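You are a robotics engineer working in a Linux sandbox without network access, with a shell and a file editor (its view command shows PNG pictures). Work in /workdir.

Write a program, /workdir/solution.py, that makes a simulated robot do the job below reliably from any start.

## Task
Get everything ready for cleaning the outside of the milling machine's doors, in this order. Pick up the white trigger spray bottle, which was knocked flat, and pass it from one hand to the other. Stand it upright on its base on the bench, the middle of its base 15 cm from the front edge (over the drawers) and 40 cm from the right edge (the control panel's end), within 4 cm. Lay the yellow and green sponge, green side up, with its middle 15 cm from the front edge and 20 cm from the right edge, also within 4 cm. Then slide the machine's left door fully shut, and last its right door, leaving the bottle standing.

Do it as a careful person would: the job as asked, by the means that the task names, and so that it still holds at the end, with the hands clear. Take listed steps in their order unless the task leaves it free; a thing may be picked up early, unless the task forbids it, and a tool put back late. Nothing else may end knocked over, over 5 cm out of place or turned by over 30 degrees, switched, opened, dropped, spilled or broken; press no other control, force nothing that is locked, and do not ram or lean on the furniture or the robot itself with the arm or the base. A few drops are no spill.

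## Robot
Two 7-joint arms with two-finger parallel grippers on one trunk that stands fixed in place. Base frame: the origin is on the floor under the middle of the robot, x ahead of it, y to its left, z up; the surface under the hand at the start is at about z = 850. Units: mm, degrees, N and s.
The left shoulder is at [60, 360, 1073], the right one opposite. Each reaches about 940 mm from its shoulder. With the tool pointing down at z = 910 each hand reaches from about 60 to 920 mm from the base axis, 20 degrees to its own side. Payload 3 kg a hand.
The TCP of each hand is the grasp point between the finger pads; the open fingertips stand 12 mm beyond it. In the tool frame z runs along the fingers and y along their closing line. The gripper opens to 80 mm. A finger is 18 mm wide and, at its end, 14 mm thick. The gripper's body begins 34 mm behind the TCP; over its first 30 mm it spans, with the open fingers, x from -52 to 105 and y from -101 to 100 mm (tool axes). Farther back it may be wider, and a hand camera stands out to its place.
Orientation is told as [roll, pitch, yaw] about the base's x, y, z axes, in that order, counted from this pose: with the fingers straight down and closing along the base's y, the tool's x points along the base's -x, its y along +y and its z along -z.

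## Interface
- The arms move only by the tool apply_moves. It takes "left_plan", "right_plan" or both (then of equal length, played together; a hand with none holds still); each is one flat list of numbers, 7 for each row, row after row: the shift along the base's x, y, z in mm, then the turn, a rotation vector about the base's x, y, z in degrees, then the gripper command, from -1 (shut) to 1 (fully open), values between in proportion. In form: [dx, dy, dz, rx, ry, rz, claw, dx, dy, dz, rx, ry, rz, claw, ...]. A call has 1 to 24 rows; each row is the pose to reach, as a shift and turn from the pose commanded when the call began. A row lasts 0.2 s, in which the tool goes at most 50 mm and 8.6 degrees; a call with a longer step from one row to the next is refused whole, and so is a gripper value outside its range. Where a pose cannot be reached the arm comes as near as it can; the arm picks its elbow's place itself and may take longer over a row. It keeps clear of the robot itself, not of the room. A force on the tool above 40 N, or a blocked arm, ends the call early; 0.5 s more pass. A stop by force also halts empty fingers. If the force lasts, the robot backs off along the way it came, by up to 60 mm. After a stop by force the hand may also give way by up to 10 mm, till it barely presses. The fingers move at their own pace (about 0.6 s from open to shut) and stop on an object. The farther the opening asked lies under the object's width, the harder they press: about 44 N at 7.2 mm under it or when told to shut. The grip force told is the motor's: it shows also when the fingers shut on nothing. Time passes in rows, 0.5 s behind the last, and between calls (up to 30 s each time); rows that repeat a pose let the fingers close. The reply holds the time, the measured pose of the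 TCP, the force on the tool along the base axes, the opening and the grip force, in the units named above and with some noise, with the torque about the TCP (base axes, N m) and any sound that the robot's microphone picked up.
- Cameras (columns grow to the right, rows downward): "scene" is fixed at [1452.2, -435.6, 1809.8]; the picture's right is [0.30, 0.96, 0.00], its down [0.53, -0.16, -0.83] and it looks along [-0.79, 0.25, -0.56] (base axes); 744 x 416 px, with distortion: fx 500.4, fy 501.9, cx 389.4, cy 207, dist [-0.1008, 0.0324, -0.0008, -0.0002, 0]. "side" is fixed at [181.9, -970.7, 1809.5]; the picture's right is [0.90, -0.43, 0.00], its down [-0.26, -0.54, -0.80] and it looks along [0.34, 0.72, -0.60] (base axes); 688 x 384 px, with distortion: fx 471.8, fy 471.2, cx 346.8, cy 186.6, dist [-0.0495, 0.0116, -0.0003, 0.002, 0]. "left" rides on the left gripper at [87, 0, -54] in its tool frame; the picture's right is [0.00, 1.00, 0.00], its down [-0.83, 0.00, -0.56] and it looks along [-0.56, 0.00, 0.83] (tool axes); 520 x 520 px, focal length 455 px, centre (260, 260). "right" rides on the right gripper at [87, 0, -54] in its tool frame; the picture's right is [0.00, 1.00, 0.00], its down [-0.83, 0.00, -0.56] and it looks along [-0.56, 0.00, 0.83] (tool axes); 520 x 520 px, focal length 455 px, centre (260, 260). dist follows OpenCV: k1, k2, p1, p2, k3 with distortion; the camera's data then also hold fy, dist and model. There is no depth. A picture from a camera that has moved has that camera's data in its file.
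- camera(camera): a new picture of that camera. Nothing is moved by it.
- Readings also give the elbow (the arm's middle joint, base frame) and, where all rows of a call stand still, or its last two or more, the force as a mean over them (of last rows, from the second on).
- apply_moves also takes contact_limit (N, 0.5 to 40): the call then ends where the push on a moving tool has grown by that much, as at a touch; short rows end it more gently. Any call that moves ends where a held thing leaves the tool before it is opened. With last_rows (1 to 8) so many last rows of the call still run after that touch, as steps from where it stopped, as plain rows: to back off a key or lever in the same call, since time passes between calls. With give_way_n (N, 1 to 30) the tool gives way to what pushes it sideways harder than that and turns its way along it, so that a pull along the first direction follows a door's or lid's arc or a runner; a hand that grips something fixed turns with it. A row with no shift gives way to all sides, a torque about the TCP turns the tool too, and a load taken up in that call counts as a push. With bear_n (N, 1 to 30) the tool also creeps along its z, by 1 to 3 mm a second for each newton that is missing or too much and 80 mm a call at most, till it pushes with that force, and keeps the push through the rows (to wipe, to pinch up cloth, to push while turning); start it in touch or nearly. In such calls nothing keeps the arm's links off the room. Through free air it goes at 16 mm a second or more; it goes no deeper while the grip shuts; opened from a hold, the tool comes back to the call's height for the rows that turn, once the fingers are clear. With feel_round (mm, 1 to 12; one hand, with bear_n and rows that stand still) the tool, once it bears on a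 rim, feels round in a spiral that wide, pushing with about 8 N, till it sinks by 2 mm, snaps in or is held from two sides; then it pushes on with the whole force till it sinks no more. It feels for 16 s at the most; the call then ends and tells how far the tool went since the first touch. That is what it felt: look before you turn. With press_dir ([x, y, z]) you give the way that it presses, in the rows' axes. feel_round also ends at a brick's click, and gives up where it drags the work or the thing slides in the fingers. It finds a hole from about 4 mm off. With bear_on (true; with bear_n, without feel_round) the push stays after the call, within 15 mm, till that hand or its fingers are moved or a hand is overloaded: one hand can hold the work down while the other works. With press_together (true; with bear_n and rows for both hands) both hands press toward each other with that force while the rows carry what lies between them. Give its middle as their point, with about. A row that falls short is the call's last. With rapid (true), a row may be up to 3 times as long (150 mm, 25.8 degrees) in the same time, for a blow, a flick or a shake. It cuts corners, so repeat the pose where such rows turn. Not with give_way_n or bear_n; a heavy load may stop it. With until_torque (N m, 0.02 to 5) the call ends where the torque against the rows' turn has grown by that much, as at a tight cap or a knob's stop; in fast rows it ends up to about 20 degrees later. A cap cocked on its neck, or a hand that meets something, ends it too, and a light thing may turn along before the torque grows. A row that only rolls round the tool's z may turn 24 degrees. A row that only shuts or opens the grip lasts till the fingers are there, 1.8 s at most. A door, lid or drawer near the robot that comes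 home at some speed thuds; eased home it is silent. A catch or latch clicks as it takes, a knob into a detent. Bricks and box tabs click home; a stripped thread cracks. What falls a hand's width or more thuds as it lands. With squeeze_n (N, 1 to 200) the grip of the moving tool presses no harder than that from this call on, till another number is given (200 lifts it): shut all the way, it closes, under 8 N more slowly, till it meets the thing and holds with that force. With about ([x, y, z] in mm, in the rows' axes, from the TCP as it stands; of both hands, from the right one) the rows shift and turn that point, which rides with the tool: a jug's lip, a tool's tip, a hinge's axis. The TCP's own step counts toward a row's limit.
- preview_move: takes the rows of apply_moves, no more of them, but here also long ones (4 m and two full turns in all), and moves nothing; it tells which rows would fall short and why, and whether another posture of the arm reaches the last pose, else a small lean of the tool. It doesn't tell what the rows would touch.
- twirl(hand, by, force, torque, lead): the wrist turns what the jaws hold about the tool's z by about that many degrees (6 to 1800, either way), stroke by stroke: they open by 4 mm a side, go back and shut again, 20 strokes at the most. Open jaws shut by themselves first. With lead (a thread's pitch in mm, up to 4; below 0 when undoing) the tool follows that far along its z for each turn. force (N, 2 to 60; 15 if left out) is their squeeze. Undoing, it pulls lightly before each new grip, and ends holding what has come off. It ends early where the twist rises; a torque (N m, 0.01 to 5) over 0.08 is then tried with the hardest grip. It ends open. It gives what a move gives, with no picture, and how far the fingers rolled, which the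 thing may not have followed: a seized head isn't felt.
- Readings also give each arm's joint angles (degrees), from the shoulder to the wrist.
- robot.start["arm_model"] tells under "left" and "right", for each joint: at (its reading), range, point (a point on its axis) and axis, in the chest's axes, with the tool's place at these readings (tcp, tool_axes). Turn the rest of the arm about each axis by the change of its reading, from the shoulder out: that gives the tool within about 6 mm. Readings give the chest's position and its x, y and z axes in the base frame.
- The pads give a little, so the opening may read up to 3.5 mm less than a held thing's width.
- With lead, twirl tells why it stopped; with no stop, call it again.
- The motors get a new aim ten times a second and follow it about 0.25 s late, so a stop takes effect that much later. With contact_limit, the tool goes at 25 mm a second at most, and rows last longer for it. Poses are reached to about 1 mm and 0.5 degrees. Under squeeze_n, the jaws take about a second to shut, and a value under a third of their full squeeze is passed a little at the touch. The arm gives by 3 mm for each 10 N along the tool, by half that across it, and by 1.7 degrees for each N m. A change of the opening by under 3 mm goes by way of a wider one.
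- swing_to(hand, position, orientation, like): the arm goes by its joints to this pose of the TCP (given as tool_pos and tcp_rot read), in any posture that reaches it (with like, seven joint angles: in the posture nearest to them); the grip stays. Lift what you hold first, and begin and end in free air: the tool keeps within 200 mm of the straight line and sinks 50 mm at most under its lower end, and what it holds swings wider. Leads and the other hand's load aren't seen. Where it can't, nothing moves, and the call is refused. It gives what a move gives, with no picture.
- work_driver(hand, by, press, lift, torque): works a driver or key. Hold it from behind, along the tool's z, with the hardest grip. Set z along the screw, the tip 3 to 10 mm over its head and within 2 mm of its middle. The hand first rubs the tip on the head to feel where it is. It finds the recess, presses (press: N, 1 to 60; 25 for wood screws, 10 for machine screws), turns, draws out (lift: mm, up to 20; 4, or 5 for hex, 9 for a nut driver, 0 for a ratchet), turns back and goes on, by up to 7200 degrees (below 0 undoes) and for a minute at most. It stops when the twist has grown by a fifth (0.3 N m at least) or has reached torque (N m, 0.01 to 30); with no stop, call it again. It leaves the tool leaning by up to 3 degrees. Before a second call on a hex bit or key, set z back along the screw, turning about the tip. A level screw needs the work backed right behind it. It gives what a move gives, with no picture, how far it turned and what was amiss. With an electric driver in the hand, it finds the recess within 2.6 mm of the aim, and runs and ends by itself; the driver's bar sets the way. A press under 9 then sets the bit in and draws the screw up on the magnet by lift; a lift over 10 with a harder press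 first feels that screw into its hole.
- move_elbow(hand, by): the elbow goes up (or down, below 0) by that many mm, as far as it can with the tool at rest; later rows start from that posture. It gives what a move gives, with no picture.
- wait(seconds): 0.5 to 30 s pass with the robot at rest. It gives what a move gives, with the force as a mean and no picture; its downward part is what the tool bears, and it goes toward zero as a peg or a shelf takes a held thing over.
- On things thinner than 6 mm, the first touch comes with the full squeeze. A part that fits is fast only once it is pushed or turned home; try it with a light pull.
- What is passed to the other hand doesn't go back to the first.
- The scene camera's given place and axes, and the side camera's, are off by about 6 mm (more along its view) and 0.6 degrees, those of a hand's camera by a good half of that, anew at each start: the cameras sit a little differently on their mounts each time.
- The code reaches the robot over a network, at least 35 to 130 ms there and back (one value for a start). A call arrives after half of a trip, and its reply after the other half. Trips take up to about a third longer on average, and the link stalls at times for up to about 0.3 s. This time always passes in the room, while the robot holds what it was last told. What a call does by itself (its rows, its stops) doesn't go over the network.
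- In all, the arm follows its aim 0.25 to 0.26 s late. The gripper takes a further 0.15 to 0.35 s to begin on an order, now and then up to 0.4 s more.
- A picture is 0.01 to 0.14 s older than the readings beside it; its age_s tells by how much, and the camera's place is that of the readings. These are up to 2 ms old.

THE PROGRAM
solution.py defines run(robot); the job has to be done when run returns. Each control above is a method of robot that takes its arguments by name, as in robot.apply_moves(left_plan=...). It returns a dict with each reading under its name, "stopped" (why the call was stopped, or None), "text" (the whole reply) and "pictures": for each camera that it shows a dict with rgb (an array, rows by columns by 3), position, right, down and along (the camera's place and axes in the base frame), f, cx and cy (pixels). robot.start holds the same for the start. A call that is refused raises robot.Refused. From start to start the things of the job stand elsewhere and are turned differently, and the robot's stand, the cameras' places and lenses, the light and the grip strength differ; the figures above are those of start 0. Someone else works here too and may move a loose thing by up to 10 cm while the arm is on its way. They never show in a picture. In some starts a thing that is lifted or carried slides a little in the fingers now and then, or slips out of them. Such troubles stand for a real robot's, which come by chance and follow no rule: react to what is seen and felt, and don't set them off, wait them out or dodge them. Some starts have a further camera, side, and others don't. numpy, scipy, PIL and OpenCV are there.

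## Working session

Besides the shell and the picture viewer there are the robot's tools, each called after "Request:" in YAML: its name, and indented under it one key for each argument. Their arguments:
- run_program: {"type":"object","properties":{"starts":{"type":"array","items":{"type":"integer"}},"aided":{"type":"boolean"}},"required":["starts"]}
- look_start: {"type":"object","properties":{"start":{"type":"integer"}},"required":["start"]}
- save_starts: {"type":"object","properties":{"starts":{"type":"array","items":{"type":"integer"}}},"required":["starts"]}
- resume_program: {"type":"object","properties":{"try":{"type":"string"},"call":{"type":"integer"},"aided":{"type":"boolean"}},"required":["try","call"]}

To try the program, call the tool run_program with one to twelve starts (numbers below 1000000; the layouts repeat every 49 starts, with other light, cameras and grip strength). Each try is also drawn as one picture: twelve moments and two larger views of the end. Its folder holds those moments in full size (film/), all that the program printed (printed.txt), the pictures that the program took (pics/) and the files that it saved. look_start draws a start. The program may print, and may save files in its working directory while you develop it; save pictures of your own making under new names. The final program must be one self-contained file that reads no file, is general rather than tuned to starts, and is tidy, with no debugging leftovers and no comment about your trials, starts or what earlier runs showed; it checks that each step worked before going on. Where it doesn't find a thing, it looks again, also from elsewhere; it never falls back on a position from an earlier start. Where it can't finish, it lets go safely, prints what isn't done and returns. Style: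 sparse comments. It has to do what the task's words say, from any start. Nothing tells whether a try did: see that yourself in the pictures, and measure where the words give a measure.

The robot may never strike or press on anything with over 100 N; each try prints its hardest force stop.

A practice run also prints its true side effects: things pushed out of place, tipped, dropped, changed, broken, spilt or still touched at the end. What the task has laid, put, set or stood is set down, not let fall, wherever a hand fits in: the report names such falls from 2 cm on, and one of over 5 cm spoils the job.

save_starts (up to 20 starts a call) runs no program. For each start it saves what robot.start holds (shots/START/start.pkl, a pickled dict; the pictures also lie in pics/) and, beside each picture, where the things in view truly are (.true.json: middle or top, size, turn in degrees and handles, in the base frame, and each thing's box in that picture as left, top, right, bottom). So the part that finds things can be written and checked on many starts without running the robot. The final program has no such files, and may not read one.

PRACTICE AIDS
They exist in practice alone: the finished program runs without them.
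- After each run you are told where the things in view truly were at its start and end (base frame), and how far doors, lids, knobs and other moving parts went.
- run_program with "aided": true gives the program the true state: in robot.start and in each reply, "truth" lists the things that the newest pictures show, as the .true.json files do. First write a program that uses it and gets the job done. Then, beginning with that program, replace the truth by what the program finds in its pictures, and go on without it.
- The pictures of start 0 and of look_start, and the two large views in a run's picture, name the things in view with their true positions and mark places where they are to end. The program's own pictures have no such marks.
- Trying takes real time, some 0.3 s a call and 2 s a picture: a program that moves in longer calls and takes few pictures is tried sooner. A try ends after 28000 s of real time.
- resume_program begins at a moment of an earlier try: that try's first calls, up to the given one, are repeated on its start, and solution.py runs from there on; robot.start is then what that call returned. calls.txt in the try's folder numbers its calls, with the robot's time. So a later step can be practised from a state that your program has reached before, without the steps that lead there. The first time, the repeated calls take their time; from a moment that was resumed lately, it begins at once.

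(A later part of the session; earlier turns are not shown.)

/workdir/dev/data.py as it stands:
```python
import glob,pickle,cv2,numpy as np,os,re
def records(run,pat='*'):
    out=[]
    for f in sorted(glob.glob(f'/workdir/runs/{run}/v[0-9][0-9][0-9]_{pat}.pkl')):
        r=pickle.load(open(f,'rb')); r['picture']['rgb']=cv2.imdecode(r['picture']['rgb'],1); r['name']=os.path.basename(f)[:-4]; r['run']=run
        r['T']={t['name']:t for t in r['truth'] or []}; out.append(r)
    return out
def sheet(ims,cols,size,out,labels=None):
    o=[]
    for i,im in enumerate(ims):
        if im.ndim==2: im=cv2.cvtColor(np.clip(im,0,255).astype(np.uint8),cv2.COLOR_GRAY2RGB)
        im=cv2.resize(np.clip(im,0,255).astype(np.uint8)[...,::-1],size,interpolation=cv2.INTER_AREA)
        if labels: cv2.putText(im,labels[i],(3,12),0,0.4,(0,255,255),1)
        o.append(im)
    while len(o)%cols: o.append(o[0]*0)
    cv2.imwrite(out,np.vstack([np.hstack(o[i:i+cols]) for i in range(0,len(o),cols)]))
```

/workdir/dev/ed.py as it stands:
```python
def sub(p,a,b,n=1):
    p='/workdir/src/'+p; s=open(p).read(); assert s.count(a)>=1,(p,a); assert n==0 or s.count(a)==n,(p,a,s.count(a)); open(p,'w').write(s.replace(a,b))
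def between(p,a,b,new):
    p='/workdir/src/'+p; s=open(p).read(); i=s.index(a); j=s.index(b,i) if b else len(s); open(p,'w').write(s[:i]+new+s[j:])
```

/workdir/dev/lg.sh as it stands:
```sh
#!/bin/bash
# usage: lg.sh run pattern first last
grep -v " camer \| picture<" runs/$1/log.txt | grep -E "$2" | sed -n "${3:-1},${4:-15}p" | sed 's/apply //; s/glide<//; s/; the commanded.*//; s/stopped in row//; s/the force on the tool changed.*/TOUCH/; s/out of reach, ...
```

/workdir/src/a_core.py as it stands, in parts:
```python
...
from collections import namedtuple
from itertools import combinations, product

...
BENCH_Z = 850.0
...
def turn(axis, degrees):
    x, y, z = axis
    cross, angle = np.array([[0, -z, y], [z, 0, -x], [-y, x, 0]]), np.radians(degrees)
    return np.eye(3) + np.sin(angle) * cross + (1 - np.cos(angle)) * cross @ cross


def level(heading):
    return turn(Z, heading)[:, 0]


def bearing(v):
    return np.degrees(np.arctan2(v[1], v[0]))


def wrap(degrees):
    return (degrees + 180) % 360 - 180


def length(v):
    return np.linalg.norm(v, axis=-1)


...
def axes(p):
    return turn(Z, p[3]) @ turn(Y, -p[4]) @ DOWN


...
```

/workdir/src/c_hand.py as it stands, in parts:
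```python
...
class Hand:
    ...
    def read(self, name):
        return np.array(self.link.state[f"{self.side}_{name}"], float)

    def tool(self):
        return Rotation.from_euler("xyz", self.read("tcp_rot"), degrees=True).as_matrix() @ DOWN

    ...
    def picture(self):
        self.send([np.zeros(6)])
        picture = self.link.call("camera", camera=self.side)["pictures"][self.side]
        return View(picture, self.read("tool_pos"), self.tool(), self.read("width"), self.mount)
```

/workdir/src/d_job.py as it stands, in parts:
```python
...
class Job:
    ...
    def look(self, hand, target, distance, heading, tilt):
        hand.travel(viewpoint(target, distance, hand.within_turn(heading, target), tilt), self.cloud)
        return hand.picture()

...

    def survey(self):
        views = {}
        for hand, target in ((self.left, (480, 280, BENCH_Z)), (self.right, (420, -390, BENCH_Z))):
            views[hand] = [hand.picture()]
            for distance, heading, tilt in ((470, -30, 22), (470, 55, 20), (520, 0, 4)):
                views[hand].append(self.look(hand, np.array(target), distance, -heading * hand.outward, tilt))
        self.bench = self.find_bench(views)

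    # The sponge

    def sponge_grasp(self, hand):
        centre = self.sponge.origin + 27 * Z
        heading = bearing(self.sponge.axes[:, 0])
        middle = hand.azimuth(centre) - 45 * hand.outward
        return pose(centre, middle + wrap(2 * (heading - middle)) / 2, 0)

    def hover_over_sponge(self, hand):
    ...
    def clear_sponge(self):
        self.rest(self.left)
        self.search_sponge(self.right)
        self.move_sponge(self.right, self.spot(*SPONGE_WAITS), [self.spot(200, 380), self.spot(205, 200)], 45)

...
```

View /workdir/dev/m1.png

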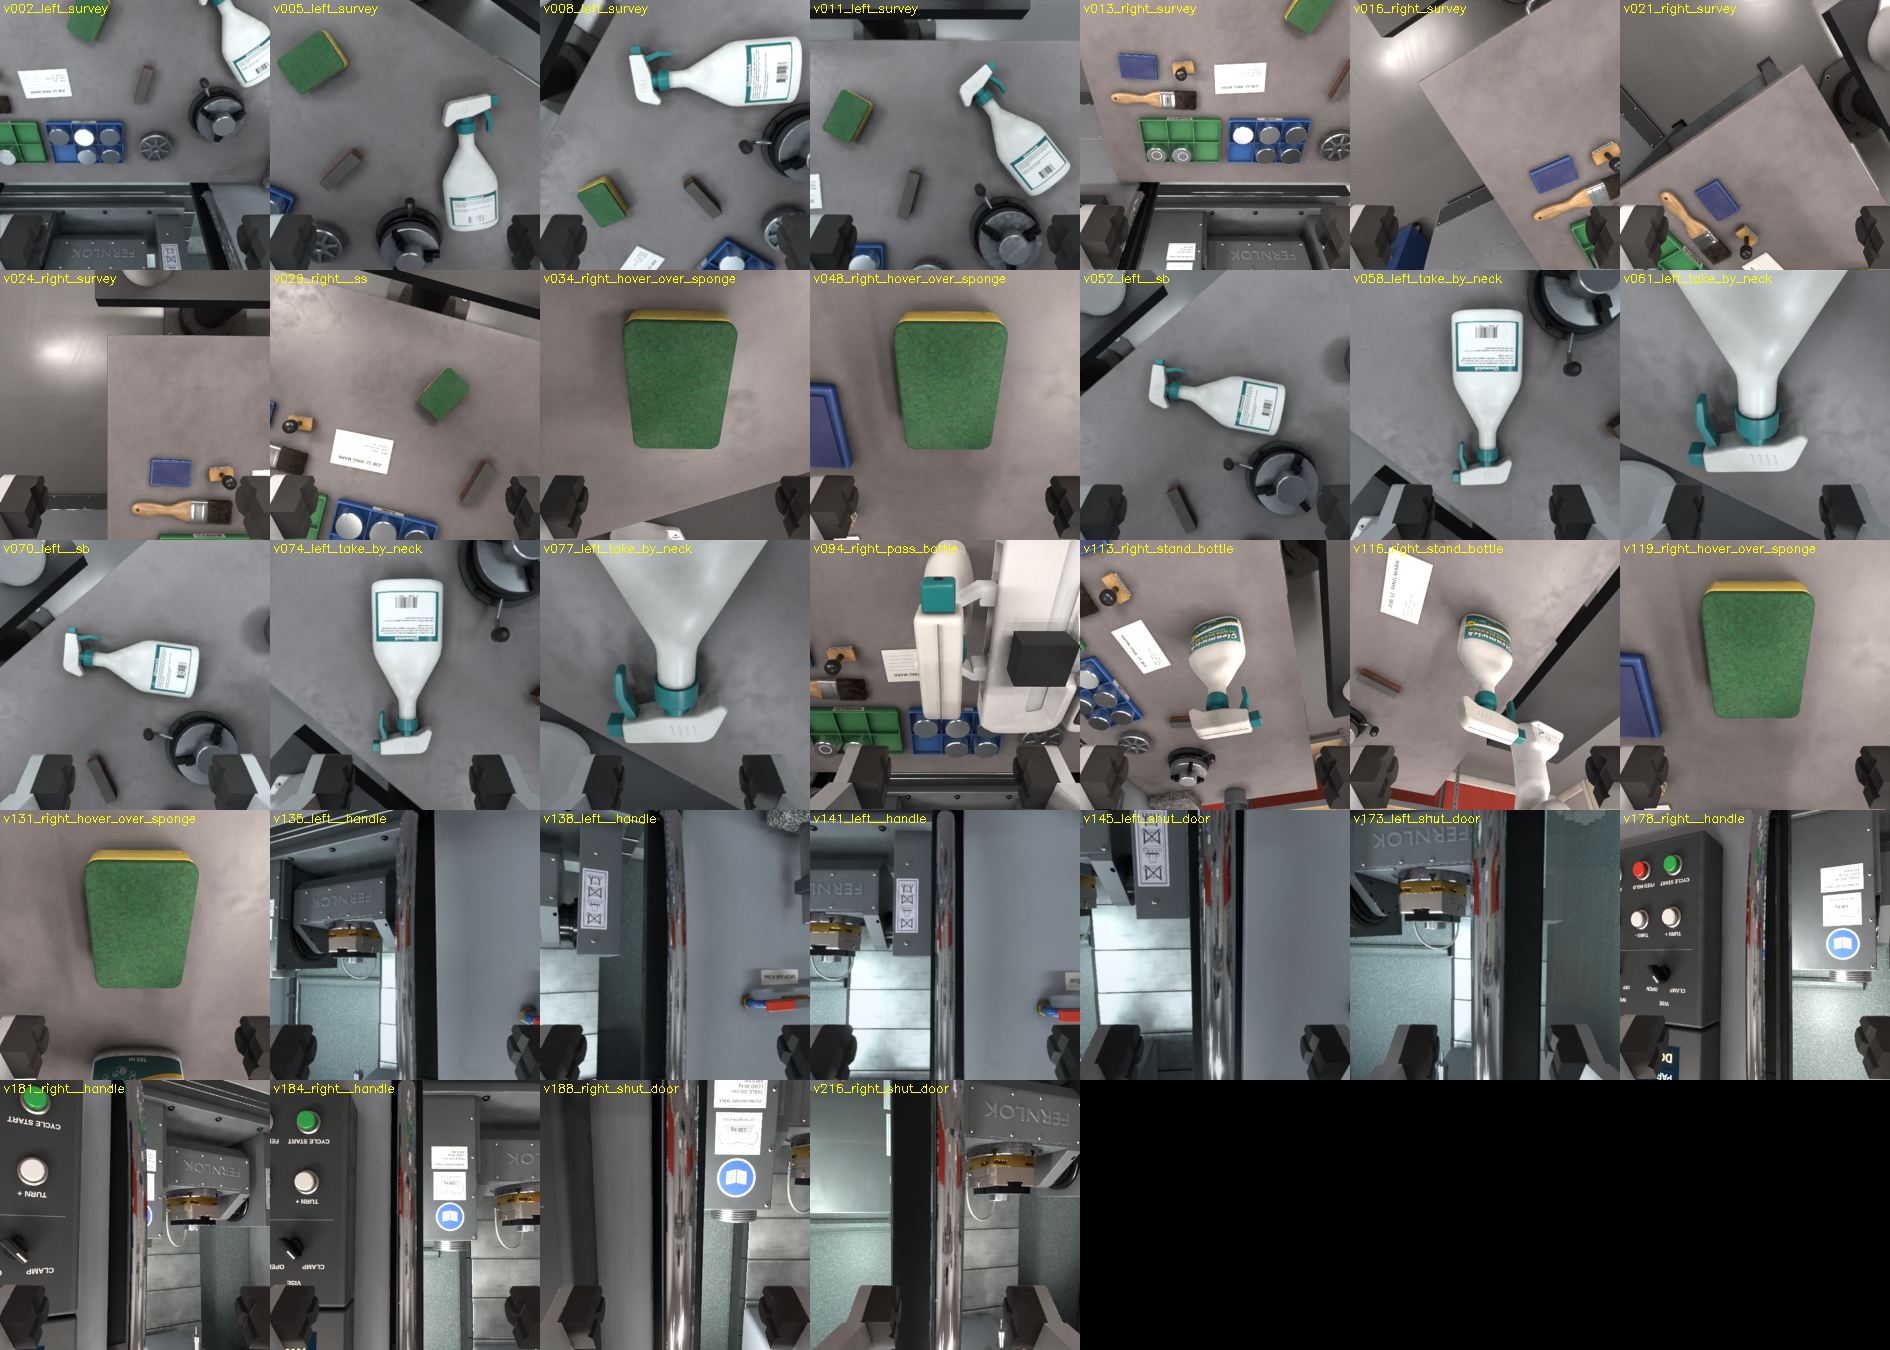

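```bash
cd /workdir; dev/lg.sh 012_start48 "raise_bottle|grip<take" 1 5 220 | sed 's/ S \[[^]]*\]//; s/q \[[^]]*\]//'; cat > src/b_vision.py <<'EOF'
Place = namedtuple("Place", "origin axes")


def ramp(values, low, high):
    return np.clip((values - low) / (high - low), 0, 1).astype(np.float32)


def fill(canvas, pixels, value):
    hull = cv2.convexHull(np.round(np.clip(pixels, -9000, 9000) * 16).astype(np.int32))
    cv2.fillConvexPoly(canvas, hull, value, cv2.LINE_8, 4)


class View:
    """A hand camera's picture. `mount` corrects the camera's given place and axes."""

    def __init__(self, picture, tcp, tool, width, mount):
        self.rgb, self.mount = np.asarray(picture["rgb"], np.uint8), mount
        self.given = np.array(picture["position"]), np.column_stack([picture[k] for k in ("right", "down", "along")])
        self.lens = np.array([[picture["f"], 0, picture["cx"] - 0.5], [0, picture["f"], picture["cy"] - 0.5], [0, 0, 1]])
        self.free = np.ones(self.rgb.shape[:2], np.uint8)
        for side in (-1, 1):
            finger = np.array(list(product((-16, 16), side * (width / 2 + np.array([-6, 45])), (-25, 17))))
            fill(self.free, self.project(tcp + finger @ tool.T), 0)

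    def camera(self, mount=None):
        mount = self.mount if mount is None else mount
        position, frame = self.given
        return position + frame @ mount[:3], frame @ Rotation.from_rotvec(mount[3:], degrees=True).as_matrix()

    def project(self, points):
        position, frame = self.camera()
        local = (points - position) @ (frame @ self.lens.T)
        return local[..., :2] / np.maximum(local[..., 2:], 1)

    def rays(self, pixels, mount=None):
        rays = np.c_[pixels, np.ones(len(pixels))] @ np.linalg.inv(self.lens).T @ self.camera(mount)[1].T
        return rays / length(rays)[:, None]

    def flatten(self, image, corner, cell, shape):
        """The image as it falls on a level plane: rows run along x and columns along y."""
        position, frame = self.camera()
        warp = self.lens @ frame.T @ np.column_stack([cell * Y, cell * X, corner - position])
        return cv2.warpPerspective(image, warp, shape[::-1], flags=cv2.INTER_LINEAR | cv2.WARP_INVERSE_MAP)

    @cached_property
    def features(self):
        grey = cv2.createCLAHE(2.0, (4, 4)).apply(cv2.cvtColor(self.rgb, cv2.COLOR_RGB2GRAY))
        found, descriptors = cv2.SIFT_create(1500, contrastThreshold=0.015, enable_precise_upscale=True).detectAndCompute(grey, self.free)
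        return np.array([k.pt for k in found]), descriptors


def calibrate(views):
    """The camera's mounting error that makes the rays to matched features meet, and their number."""
    def misses(mount, pairs):
        result = []
        for a, b, in_a, in_b in pairs:
            base = b.camera(mount)[0] - a.camera(mount)[0]
            ray_a, ray_b = a.rays(in_a, mount), b.rays(in_b, mount)
            spread = np.hypot(length(np.cross(base, ray_a)), length(np.cross(base, ray_b)))
            result.append(a.lens[0, 0] * np.cross(ray_a, ray_b) @ base / spread)
        return result

    pairs = []
    for a, b in combinations([v for v in views if len(v.features[0]) > 1], 2):
        matches = cv2.BFMatcher().knnMatch(a.features[1], b.features[1], k=2)
        index = np.array([(m.queryIdx, m.trainIdx) for m, other in matches if m.distance < 0.8 * other.distance])
        if len(index) and length(a.given[0] - b.given[0]) > 40:
            pairs.append((a, b, a.features[0][index[:, 0]], b.features[0][index[:, 1]]))
    mount, spread, count = np.zeros(6), np.array([4, 4, 4, 0.4, 0.4, 0.4]), 0
    for gate, scale in ((15, 2.0), (3, 0.7), (1.5, 0.4)):
        kept = [(a, b, in_a[abs(e) < gate], in_b[abs(e) < gate]) for (a, b, in_a, in_b), e in zip(pairs, misses(mount, pairs))]
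        mount = least_squares(lambda m: np.concatenate([*misses(m, kept), 0.4 * m / spread]), mount,
                              loss="soft_l1", f_scale=scale, x_scale=spread).x
        count = sum(len(pair[2]) for pair in kept)
    return mount, count


EOF
sed -i 's/^from itertools import/from functools import cached_property\nfrom itertools import/' src/a_core.py
cat > dev/vis.py <<'EOF'
import sys,time; sys.path.insert(0,'/workdir/dev')
from data import *
exec(open('/workdir/src/a_core.py').read()); exec(open('/workdir/src/b_vision.py').read())
np.set_printoptions(precision=2,suppress=True,linewidth=170)
def view(r,mount):
    v=View(r['picture'],r['tcp'],r['tool'],r['width'],mount); v.r=r; return v
EOF
cat > dev/t.py <<'EOF'
from vis import *
for run in ['010_start11']+['012_start%d'%i for i in(2,21,29,38,48)]:
    for side in('left','right'):
        R=records(run,side+'_*'); m=np.zeros(6)
        V=[view(r,m) for r in R if 'survey' in r['name']]; t=time.time()
        a,n=calibrate(V); t=time.time()-t
        V2=[view(r,m) for r in R if 'handle' in r['name']]+V+[view(r,m) for r in R if '__s' in r['name']][:1]
        b,n2=calibrate(V2)
        print(run,side[0],a,n,'|',b-a,n2,'%.1fs'%t)
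print(R[1]['picture']['right'],R[1]['picture']['position'])
sheet([v.rgb*(0.5+0.5*v.free[...,None]) for v in [view(r,m) for r in records(run)[9:15]]],6,(260,260),'m1.png')
EOF
cd dev; python3 t.py
```

```text
64 84.0 grip<take_by_neck<stand_bottle l [422,372,878] F [0,-1,0] w 30.0 22  B [464,411,877] -50.0 91 353.0 353.0 
65 85.4 raise_bottle<stand_bottle l [419,370,928] F [1,-1,-1] w 12.9 0  B [450,408,879] -48.0 90 353.0 353.0 
80 108.4 grip<take_by_neck<stand_bottle l [410,368,878] F [0,0,0] w 30.4 22  B [449,408,877] -47.0 91 353.0 353.0 
81 109.8 raise_bottle<stand_bottle l [408,366,929] F [0,0,-5] w 30.4 22  B [446,405,914] -47.0 74 353.0 353.0 
82 111.0 raise_bottle<stand_bottle l [410,368,971] F [0,0,-4] w 30.4 23  B [444,403,943] -47.0 58 353.0 353.0 
010_start11 l [-2.57  0.71 -3.93  0.24 -0.07 -0.19] 324 | [ 0.6   0.01 -0.27 -0.02 -0.05  0.01] 740 0.6s
010_start11 r [ 3.56 -3.48  3.85 -0.11 -0.11  0.05] 193 | [-0.44  1.48  0.69  0.17  0.05 -0.07] 427 0.6s
012_start2 l [ 2.27  4.14 -0.54 -0.11  0.08  0.02] 264 | [-0.45 -0.1   0.12 -0.02  0.08  0.01] 737 0.6s
012_start2 r [-1.08  1.42  0.35 -0.23 -0.29  0.24] 245 | [-0.3   0.2   0.32  0.03  0.04 -0.02] 521 0.6s
012_start21 l [-2.24  1.16  2.69 -0.12  0.12  0.11] 275 | [ 0.11 -0.34  0.07 -0.03 -0.01  0.06] 584 0.6s
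012_start21 r [ 2.77  1.63 -4.95  0.2  -0.32  0.16] 109 | [-0.38 -3.19 -0.86 -0.29  0.07  0.03] 244 0.5s
012_start29 l [ 1.4   1.12  2.27  0.06  0.6  -0.24] 276 | [ 1.24 -0.88 -1.87 -0.09 -0.16  0.06] 630 0.6s
012_start29 r [ 0.55 -0.72 -9.48 -0.27 -0.49  0.34] 121 | [-2.01  1.79  0.57  0.21  0.24 -0.14] 356 0.7s
012_start38 l [ 0.6   1.37  5.78 -0.25 -0.14  0.03] 387 | [-0.66  0.22  0.11  0.03  0.1   0.01] 878 0.6s
012_start38 r [-1.17 11.5   5.05  0.68 -0.61 -0.05] 95 | [ -6.61 -12.15  -5.47  -1.13   0.82   0.45] 358 0.6s
012_start48 l [-2.4  -0.24  6.35  0.41  0.02 -0.01] 382 | [-0.19 -0.34 -0.22 -0.04  0.03 -0.01] 842 0.7s
012_start48 r [-3.64 -1.91  4.37 -0.35  0.36 -0.39] 108 | [-0.95  2.94  0.85  0.33  0.11 -0.01] 346 0.7s
[0.5  0.87 0.  ] [ 267.7 -301.1 1285.3]
```

View /workdir/dev/m1.png

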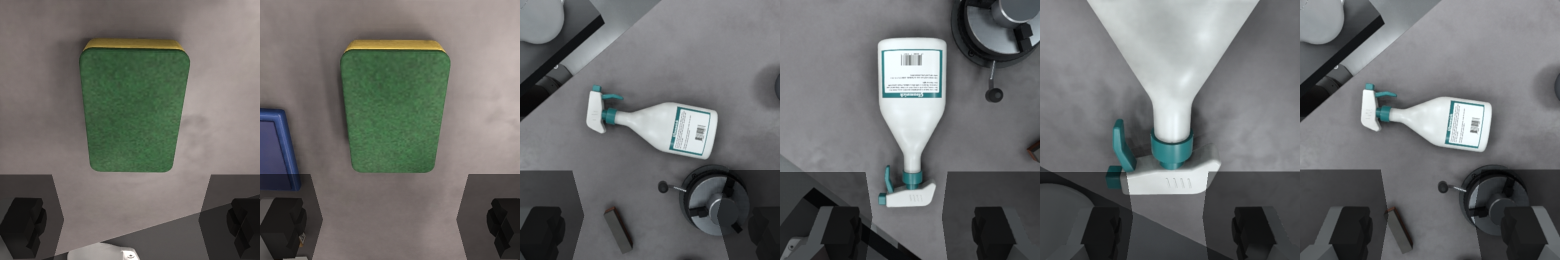

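```bash
cd /workdir/dev; python3 - <<'EOF'
from ed import *
sub('b_vision.py',"product((-16, 16), side * (width / 2 + np.array([-6, 45])), (-25, 17))","product((-13, 13), side * (width / 2 + np.array([-6, 45])), (-22, 14))")
sub('b_vision.py','''        return np.array([k.pt for k in found]), descriptors
''','''        return np.array([k.pt for k in found]), descriptors

    @cached_property
    def colours(self):
        """How surely each pixel has each colour, judged against the picture's usual grey."""
        red, green, blue = cv2.split(np.log(cv2.GaussianBlur(self.rgb.astype(np.float32), (0, 0), 0.9) + 8))
        warm, cold, light = (v - np.median(v[self.free > 0]) for v in (red - green, blue - green, green))
        lit = ramp(light, -1.4, -1.0)
        shades = {"teal": lit * ramp(-warm, 0.2, 0.45) * ramp(-abs(cold / warm.clip(None, -0.1)), -0.55, -0.35),
                  "green": lit * ramp(-warm, 0.1, 0.3) * ramp(cold / warm.clip(None, -0.1), 0.35, 0.55),
                  "yellow": lit * ramp(-cold, 0.3, 0.6) * ramp(warm, -0.25, -0.1),
                  "white": ramp(light, 0.08, 0.3) * ramp(-np.hypot(warm, cold), -0.35, -0.22)}
        label = np.maximum.reduce([shades[name] for name in ("white", "teal", "yellow")])
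        shades["label"] = cv2.morphologyEx(label, cv2.MORPH_CLOSE, np.ones((7, 7)))
        shades["not green"] = 1 - shades["green"]
        return shades

    @cached_property
    def votes(self):
        return {name: cv2.resize((shade - 0.5) * self.free, None, fx=0.5, fy=0.5, interpolation=cv2.INTER_AREA)
                for name, shade in self.colours.items()}
''')
s=open('/workdir/src/b_vision.py').read()
s+='''def find_bench(views):
    """The bench's front right corner, from the straight edges on which all views agree at its height."""
    corner, cell, shape = np.array([60, -860, BENCH_Z]), 2.0, (330, 700)
    weakest, seen = np.ones((2, *shape), np.float32), np.zeros(shape)
    for view in views:
        flat = view.flatten(np.log(cv2.GaussianBlur(view.rgb.astype(np.float32), (0, 0), 0.7) + 10), corner, cell, shape)
        valid = cv2.erode(view.flatten(view.free, corner, cell, shape), np.ones((15, 15))) > 0
        seen += valid
        for edge, (size, order) in zip(weakest, (((9, 1), (0, 1)), ((1, 9), (1, 0)))) if valid.any() else ():
            slope = length(cv2.Sobel(cv2.blur(flat, size), -1, *order))
            strength = cv2.dilate(ramp(slope / np.median(slope[valid]), 2, 7), np.ones(size[::-1])[:3, :3])
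            edge[valid] = np.minimum(edge, strength)[valid]
    weakest *= seen > 1
    points = corner + cell * np.dstack([*np.indices(shape), np.zeros(shape)])

    def strongest(edge, direction, low, high):
        offsets = points[edge > 0] @ direction
        counts = np.histogram(offsets, np.arange(low, high, cell), weights=edge[edge > 0])[0]
        counts = np.convolve(counts, np.array([1, 2, 3, 2, 1]) * cell / 9, "same")
        return counts.max(), low + cell * (counts.argmax() + 0.5)

    front_length, front, yaw = max((*strongest(weakest[0], level(yaw), 80, 520), yaw) for yaw in np.arange(-15, 15.1, 0.25))
    side_length, side = strongest(weakest[1] * (points @ level(yaw) > front), level(yaw + 90), -840, -250)
    if front_length < 250 or side_length < 130:
        return None
    return Place(front * level(yaw) + side * level(yaw + 90) + BENCH_Z * Z, turn(Z, yaw))


def rings(*sections, square=2.0):
    """Points round level sections, each given as (half length, half width, height)."""
    angles = np.linspace(0, 2 * np.pi, 20, endpoint=False)
    outline = np.c_[np.cos(angles), np.sin(angles)]
    outline = np.sign(outline) * abs(outline) ** (2 / square)
    return np.vstack([np.c_[outline * (a, b), np.full(len(angles), height)] for a, b, height in sections])


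def slab(half_width, *outline):
    return np.array([(x, y, z) for x, z in outline for y in (-half_width, half_width)], float)


class Shape:
    """A thing as convex pieces of one colour each, fitted to pictures by drawing it into them."""

    WEIGHTS = {"teal": 4.0, "white": 1.0, "label": 0.7, "green": 1.0, "yellow": 0.5, "not green": 1.0}

    def __init__(self, pieces, middle, rests, marks):
        self.pieces, self.middle, self.rests, self.marks = pieces, np.array(middle, float), rests, marks
        self.colours = sorted({colour for colour, _ in pieces})
        self.points = np.vstack([points for _, points in pieces])
        self.ends = np.cumsum([len(points) for _, points in pieces])[:-1]
        self.centres = np.array([points.mean(0) for _, points in pieces])

    def centre(self, place):
        return place.origin + place.axes @ self.middle

    def draw(self, place, view):
        canvas = np.zeros(view.votes["white"].shape, np.uint8)
        pixels = np.split(view.project(place.origin + self.points @ place.axes.T) / 2 - 0.25, self.ends)
        depths = length(place.origin + self.centres @ place.axes.T - view.given[0])
        for i in np.argsort(-depths):
            fill(canvas, pixels[i], 1 + self.colours.index(self.pieces[i][0]))
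        return canvas

    def tally(self, place, view):
        """For each colour, the votes under the drawn thing and the area drawn, in square mm."""
        canvas = self.draw(place, view)
        masks = [cv2.compare(canvas, i + 1, cv2.CMP_EQ) for i in range(len(self.colours))]
        areas = np.array([cv2.countNonZero(mask) for mask in masks])
        means = np.array([cv2.mean(view.votes[colour], mask)[0] for colour, mask in zip(self.colours, masks)])
        return np.array([means * areas, areas]) * (2 * length(self.centre(place) - view.given[0]) / view.lens[0, 0]) ** 2

    def score(self, place, views):
        return sum(self.tally(place, view)[0] @ [self.WEIGHTS[c] for c in self.colours] for view in views)

    def match(self, place, views):
        """The share of the drawn thing that has the right colour, for the colour that fits worst."""
        votes, areas = sum(self.tally(place, view) for view in views)
        shares = [0.5 + v / max(a, 1) for colour, v, a in zip(self.colours, votes, areas) if colour != "yellow"]
        return min(shares)

    def refine(self, place, views, stride=8.0, free=False):
        centre = self.centre(place)
        directions = [0, 1, 2, 3, 4, 5] if free else [0, 1, 5]

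        def moved(x):
            change = np.zeros(6)
            change[directions] = x
            frame = Rotation.from_rotvec(change[3:] / 100).as_matrix() @ place.axes
            return Place(centre + change[:3] - frame @ self.middle, frame)

        x = np.zeros(len(directions))
        for size in (stride, stride / 3):
            x = minimize(lambda x: -self.score(moved(x), views), x, method="Nelder-Mead", options={
                "initial_simplex": x + np.vstack([0 * x, size * np.eye(len(x))]), "xatol": 0.2, "fatol": 1e9,
                "maxfev": 60 * len(x)}).x
        return moved(x)

    def search(self, views):
        """Tries the thing in each way it can rest, at every patch of its marking colour."""
        guesses = []
        for view, (colour, mark) in product(views, self.marks):
            _, _, stats, spots = cv2.connectedComponentsWithStats((view.colours[colour] * view.free > 0.5).astype(np.uint8))
            largest = [i for i in np.argsort(-stats[:, 4]) if i and stats[i, 4] > 60][:6]
            for ray, (rest, height), yaw in product(view.rays(spots[largest]), self.rests, range(0, 360, 20)):
                frame = turn(Z, yaw) @ rest
                drop = BENCH_Z + height + (frame @ mark)[2] - view.given[0][2]
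                if ray[2] < -0.3 and drop < 0:
                    place = Place(view.camera()[0] + ray * drop / ray[2] - frame @ mark, frame)
                    guesses.append((self.score(place, views), place))
        best = []
        for _, place in sorted(guesses, key=lambda guess: -guess[0]):
            if all(length(self.centre(place) - self.centre(other)) > 40 or np.trace(place.axes.T @ other.axes) < 2.3 for other in best):
                best.append(place)
            if len(best) == 5:
                break
        return max((self.refine(place, views, 15) for place in best), key=lambda p: self.score(p, views), default=None)


# The bottle's frame: the middle of its base, x toward the nozzle, z up its axis.
BOTTLE = Shape(
    [("label", rings((49, 24, 0), (54, 28.5, 7), (54, 28.5, 108), square=2.6)),
     ("white", rings((54, 28.5, 108), (50, 27, 122), (15, 14.5, 183), square=2.3)),
     ("white", rings((14, 14, 183), (14, 14, 210))),
     ("teal", rings((16.5, 16.5, 210), (16.5, 16.5, 230))),
     ("teal", rings((11, 11, 230), (11, 11, 238))),
     ("white", slab(12, (-22, 238), (14, 240), (45, 248), (45, 269), (-22, 267))),
     ("white", slab(12, (-22, 238), (-36, 228), (-42, 232), (-34, 260), (-22, 267))),
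     ("teal", slab(8, (45, 251), (58, 251), (58, 266), (45, 266))),
     ("teal", slab(5, (31, 245), (41, 247), (46, 224), (38, 224))),
     ("teal", slab(5, (38, 224), (46, 224), (44, 206), (38, 206)))],
    middle=(0, 0, 170), rests=[(turn(X, 90), 28), (turn(X, -90), 28), (np.eye(3), 0)],
    marks=[("teal", (0, 0, 222)), ("teal", (52, 0, 258))])

SPONGE = Shape(
    [("not green", rings((70, 55, -5), (60, 45, 20), square=8)),
     ("yellow", rings((45, 30, 0), (45, 30, 25), square=8)),
     ("green", rings((45, 30, 26), (45, 30, 32), square=8))],
    middle=(0, 0, 16), rests=[(np.eye(3), 0)], marks=[("green", (0, 0, 31))])


'''
open('/workdir/src/b_vision.py','w').write(s)
EOF
cat >> vis.py <<'EOF'
def true_bottle(t):
    a=level(t['yaw']-90) if t['tilt']>45 else Z; u=level(t['yaw']+180)
    return Place(np.array(t['centre'])-135*a-2*u+Z*(t['tilt']>45),np.c_[u,np.cross(a,u),a])
def true_sponge(t):
    c=np.array(t['corners']); e=c[1]-c[0]
    if length(e[:2])<75: e=c[2]-c[1]
    return Place(np.r_[t['centre'][:2],BENCH_Z],turn(Z,bearing(e)))
def overlay(shape,place,v):
    c=cv2.resize(shape.draw(place,v),None,fx=2,fy=2,interpolation=cv2.INTER_NEAREST); im=v.rgb.copy()
    e=(c!=np.roll(c,1,0))|(c!=np.roll(c,1,1)); im[e]=(255,0,0); return im
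def shades(v):
    c=v.colours; return 255*(c['white'][...,None]*(1,1,1)+c['teal'][...,None]*(0,.7,1)+c['green'][...,None]*(0,.8,0)+c['yellow'][...,None]*(1,.7,0))
def calibrated(run):
    out={}
    for side in('left','right'):
        R=records(run,side+'_*'); m=np.zeros(6); V=[view(r,m) for r in R]
        m[:]=calibrate([v for v in V if re.search('survey|handle',v.r['name'])]+[v for v in V if '__s' in v.r['name']][:1])[0]; out[side]=V
    return out
def named(V,pat): return [v for v in V if re.search(pat,v.r['name'])]
RUNS=['010_start11']+['012_start%d'%i for i in(2,21,29,38,48)]
EOF
cat > t.py <<'EOF'
from vis import *
ims=[]
for run in RUNS:
    C=calibrated(run); L,R=C['left'],C['right']
    t=time.time(); b=find_bench(named(L+R,'survey')); top=np.array(L[0].r['T']['loading bench']['top'])
    print(run,'bench',b and (b.origin-top+(305,625,0),bearing(b.axes[:,0])),'%.1fs'%(time.time()-t))
    V=named(L,'__sb')[:1]; t=time.time(); p=BOTTLE.search(V); tb=true_bottle(V[0].r['T']['spray bottle'])
    err=lambda p,tb:((p.origin+192*p.axes[:,2]-tb.origin-192*tb.axes[:,2])@tb.axes,Rotation.from_matrix(tb.axes.T@p.axes).as_rotvec(degrees=True))
    print('  search',*err(p,tb),'%.2f %.1fs'%(BOTTLE.match(p,V),time.time()-t))
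    W=named(L,'take_by')[:2]; p=BOTTLE.refine(p,W); print('  close',*err(p,tb),'%.2f'%BOTTLE.match(p,W))
    t=time.time(); p6=BOTTLE.refine(p,W,free=True); print('  free',*err(p6,tb),'%.2f %.1fs'%(BOTTLE.match(p6,W),time.time()-t))
    S=named(R,'stand_bottle'); ps=BOTTLE.search(S); print('  stand',*err(ps,true_bottle(S[0].r['T']['spray bottle'])),'%.2f'%BOTTLE.match(ps,S))
    U=named(R,'__ss'); s=SPONGE.search(U); ts=true_sponge(U[0].r['T']['sponge']); H=named(R,'hover')[:1]; s2=SPONGE.refine(s,H)
    print('  sponge',s.origin-ts.origin,s2.origin-ts.origin,'%.1f'%(wrap(2*(bearing(s2.axes[:,0])-bearing(ts.axes[:,0])))/2),'%.2f %.2f'%(SPONGE.match(s,U),SPONGE.match(s2,H)))
    if len(ims)<15: ims+=[overlay(BOTTLE,p,W[0]),overlay(BOTTLE,p,W[1]),overlay(BOTTLE,ps,S[0]),overlay(SPONGE,s2,H[0]),shades(S[0])]
sheet(ims,5,(390,390),'m1.png')
EOF
python3 t.py
```

```text
010_start11 bench (array([-3.,  1.,  0.]), np.float64(0.0)) 0.5s
  search [-1.36 -4.22 -4.48] [ 0.   -0.87  0.  ] 0.83 0.9s
  close [-2.18 -4.22 -5.91] [ 0.   -0.06  0.  ] 0.75
  free [-1.3  11.76  0.34] [ 5.94  0.46 -6.56] 0.77 0.3s
  stand [ 0.78 -3.2  -4.68] [ 0.    0.   -0.58] 0.80
  sponge [ 1.09 -0.45 -4.72] [-0.72  1.15 -4.72] -0.8 0.95 0.90
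012_start2 bench (array([-5.6 ,  4.02,  0.  ]), np.float64(-0.25)) 0.4s
  search [-0.7  -0.65 -4.49] [ 0.   -0.24  0.  ] 0.82 0.7s
  close [-1.58 -0.65 -5.27] [ 0.   -0.87  0.  ] 0.78
  free [-1.39  8.27 -3.01] [ 3.65  0.16 -7.64] 0.78 0.3s
  stand [0.38 0.94 0.35] [ 0.    0.   -3.15] 0.85
  sponge [ 0.75 -0.81 -0.71] [-2.12 -1.26 -0.71] -0.4 0.96 0.92
012_start21 bench (array([-3.,  5.,  0.]), np.float64(0.0)) 0.5s
  search [-0.92  2.85 -2.62] [ 0.   -0.52  0.  ] 0.84 1.1s
  close [-2.28  2.85 -1.21] [ 0.   -0.74  0.  ] 0.82
  free [-2.7   9.08 -0.98] [ 5.67  0.21 -5.15] 0.80 0.4s
  stand [1.78 3.76 4.02] [ 0.    0.   -2.87] 0.76
  sponge [-0.09  1.71  6.37] [ 5.36 -2.43  6.37] -0.3 0.97 0.99
012_start29 bench (array([-5.17,  2.01,  0.  ]), np.float64(-0.25)) 0.6s
  search [-1.48  0.53 -4.04] [ 0.    0.01 -0.  ] 0.84 1.3s
  close [-1.1   0.53 -3.97] [ 0.   -0.58  0.  ] 0.85
  free [-1.04 11.   -0.97] [ 5.16  0.22 -7.41] 0.85 0.5s
  stand [-0.91  8.42  7.23] [ 0.    0.   -3.08] 0.69
  sponge [ 0.14 -1.01  8.61] [ 0.46 -5.52  8.61] 0.1 0.97 0.97
012_start38 bench (array([285.,   3.,   0.]), np.float64(0.0)) 0.6s
  search [ 1.16  5.81 -2.09] [ 0.  -0.4  0. ] 0.84 1.1s
  close [ 1.82  5.81 -0.61] [ 0.   -0.36  0.  ] 0.81
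  free [ 1.49 11.1   0.69] [ 5.11  0.35 -6.32] 0.82 0.4s
  stand [-0.94  2.43  1.32] [ 0.    0.   -3.66] 0.79
  sponge [1.34 0.03 0.85] [-1.43 -0.85  0.85] -0.3 0.97 0.93
012_start48 bench (array([-3.,  3.,  0.]), np.float64(0.0)) 0.6s
  search [-1.84  6.14 -2.59] [ 0.   -0.25  0.  ] 0.84 1.0s
  close [-1.76  6.14 -0.32] [ 0.    0.06 -0.  ] 0.80
  free [-1.94  8.65 -0.39] [ 6.11 -0.19 -1.29] 0.80 0.4s
  stand [-0.61 -1.15 -3.09] [ 0.    0.   -2.72] 0.79
  sponge [ 0.18  2.11 -5.11] [ 0.56  1.75 -5.11] 0.8 0.96 0.89
```

View /workdir/dev/m1.png

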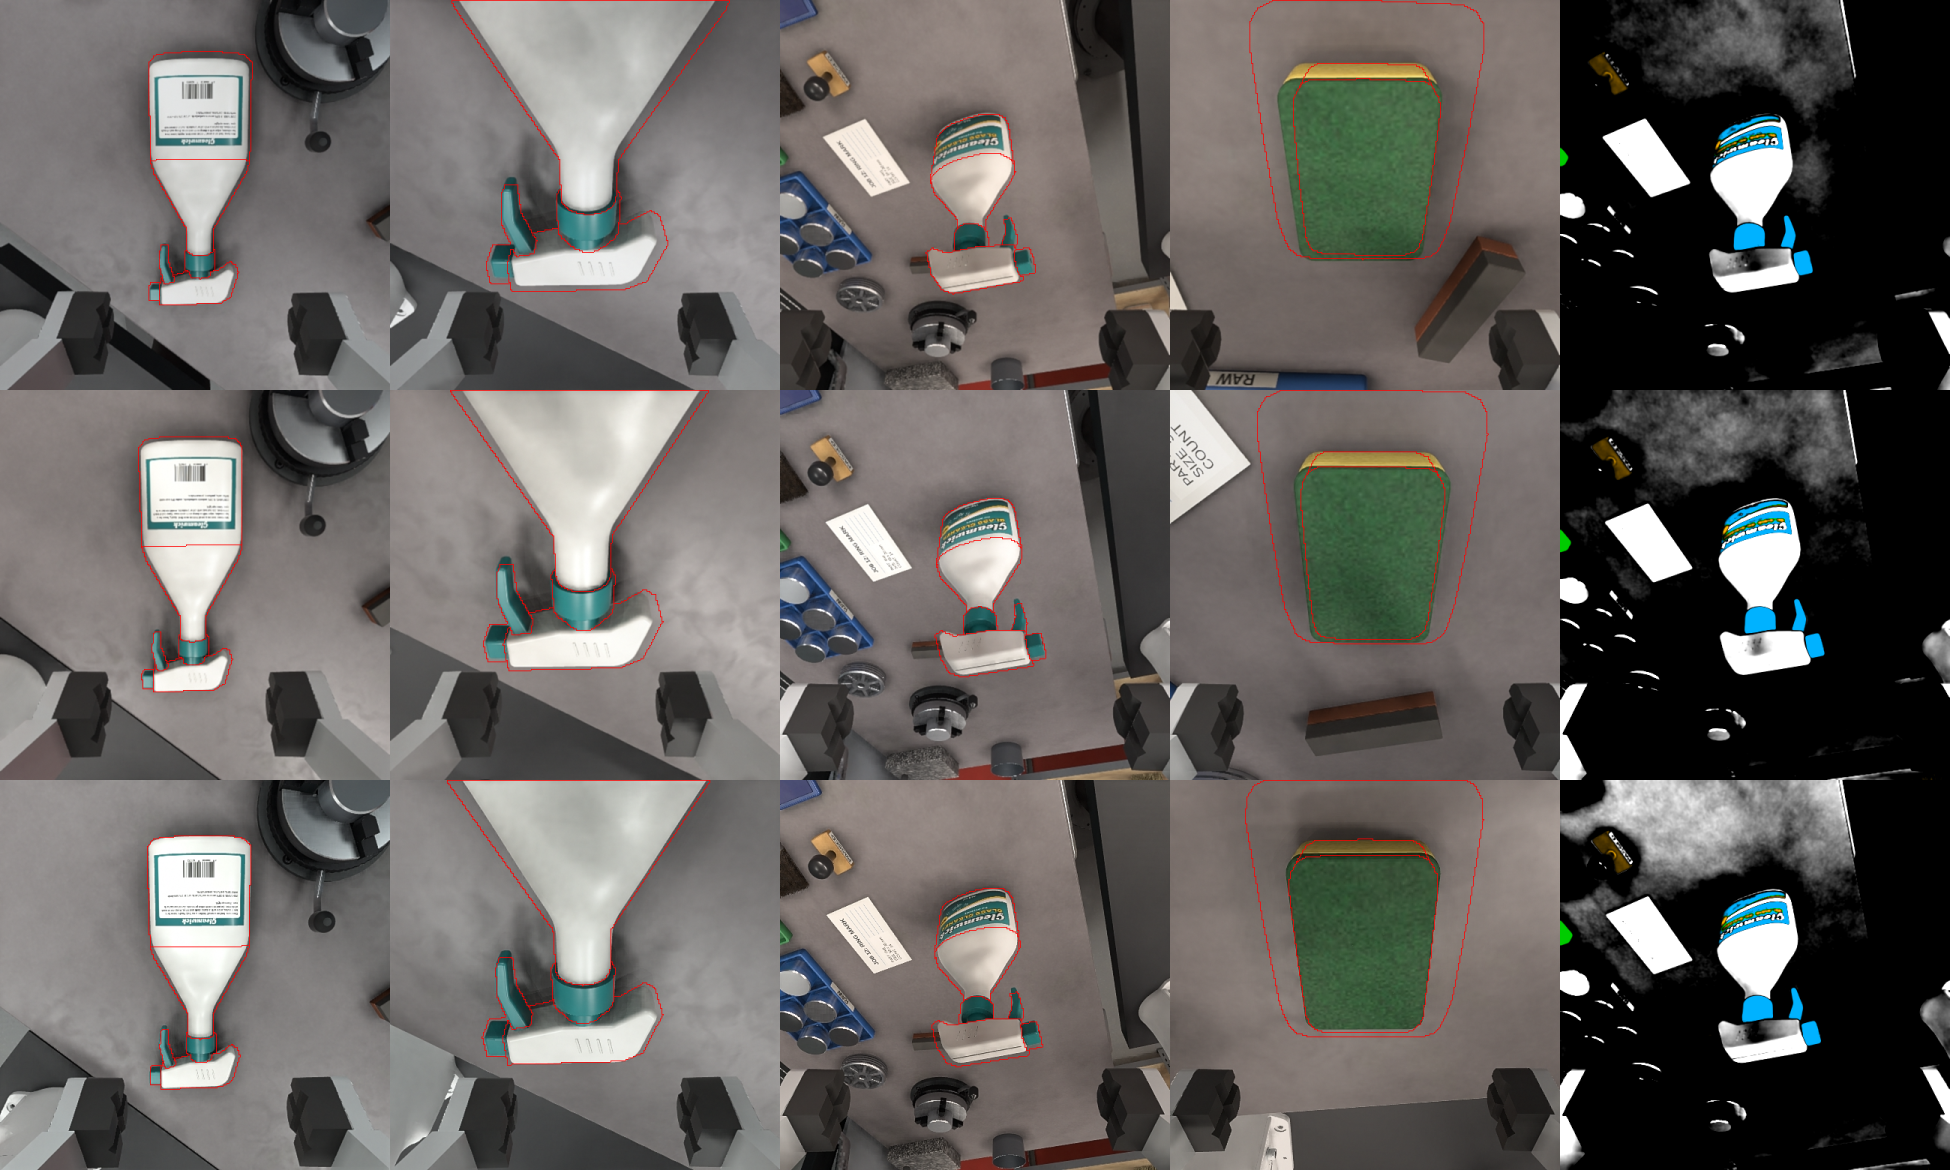

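```bash
cd /workdir/dev; python3 - <<'EOF'
from ed import *
sub('b_vision.py',"drop = BENCH_Z + height + (frame @ mark)[2] - view.given[0][2]","drop = BENCH_Z + height + (frame @ mark)[2] - view.camera()[0][2]")
between('d_job.py','    def survey(self):','    # The sponge','''    def survey(self):
        views = {}
        for hand in (self.left, self.right):
            target = np.array([610, 230 * hand.outward, BENCH_Z])
            views[hand] = [hand.picture()]
            for distance, heading, tilt in ((430, -35, 22), (520, 10, 2), (400, 55, 28), (440, 110, 14)):
                views[hand].append(self.look(hand, target, distance, -heading * hand.outward, tilt))
            if hand is self.left:
                views[hand].append(self.look(hand, np.array([440, 280, BENCH_Z]), 540, 0, 4))
                self.rest(hand)
        for distance, heading, tilt in ((470, 55, 20), (520, 0, 4), (470, -30, 22)):
            views[self.right].append(self.look(self.right, np.array([400, -420, BENCH_Z]), distance, heading, tilt))
        self.bench = self.find_bench(views)

''')
sub('d_job.py',"""        self.rest(self.left)
        self.search_sponge(self.right)
""","""        self.search_sponge(self.right)
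""")
EOF
cd ..; cat src/[a-d]_*.py dev/log.py dev/truth.py > solution.py; python3 -c "import solution"; rm -f log.txt
```

```text
(no output)
```

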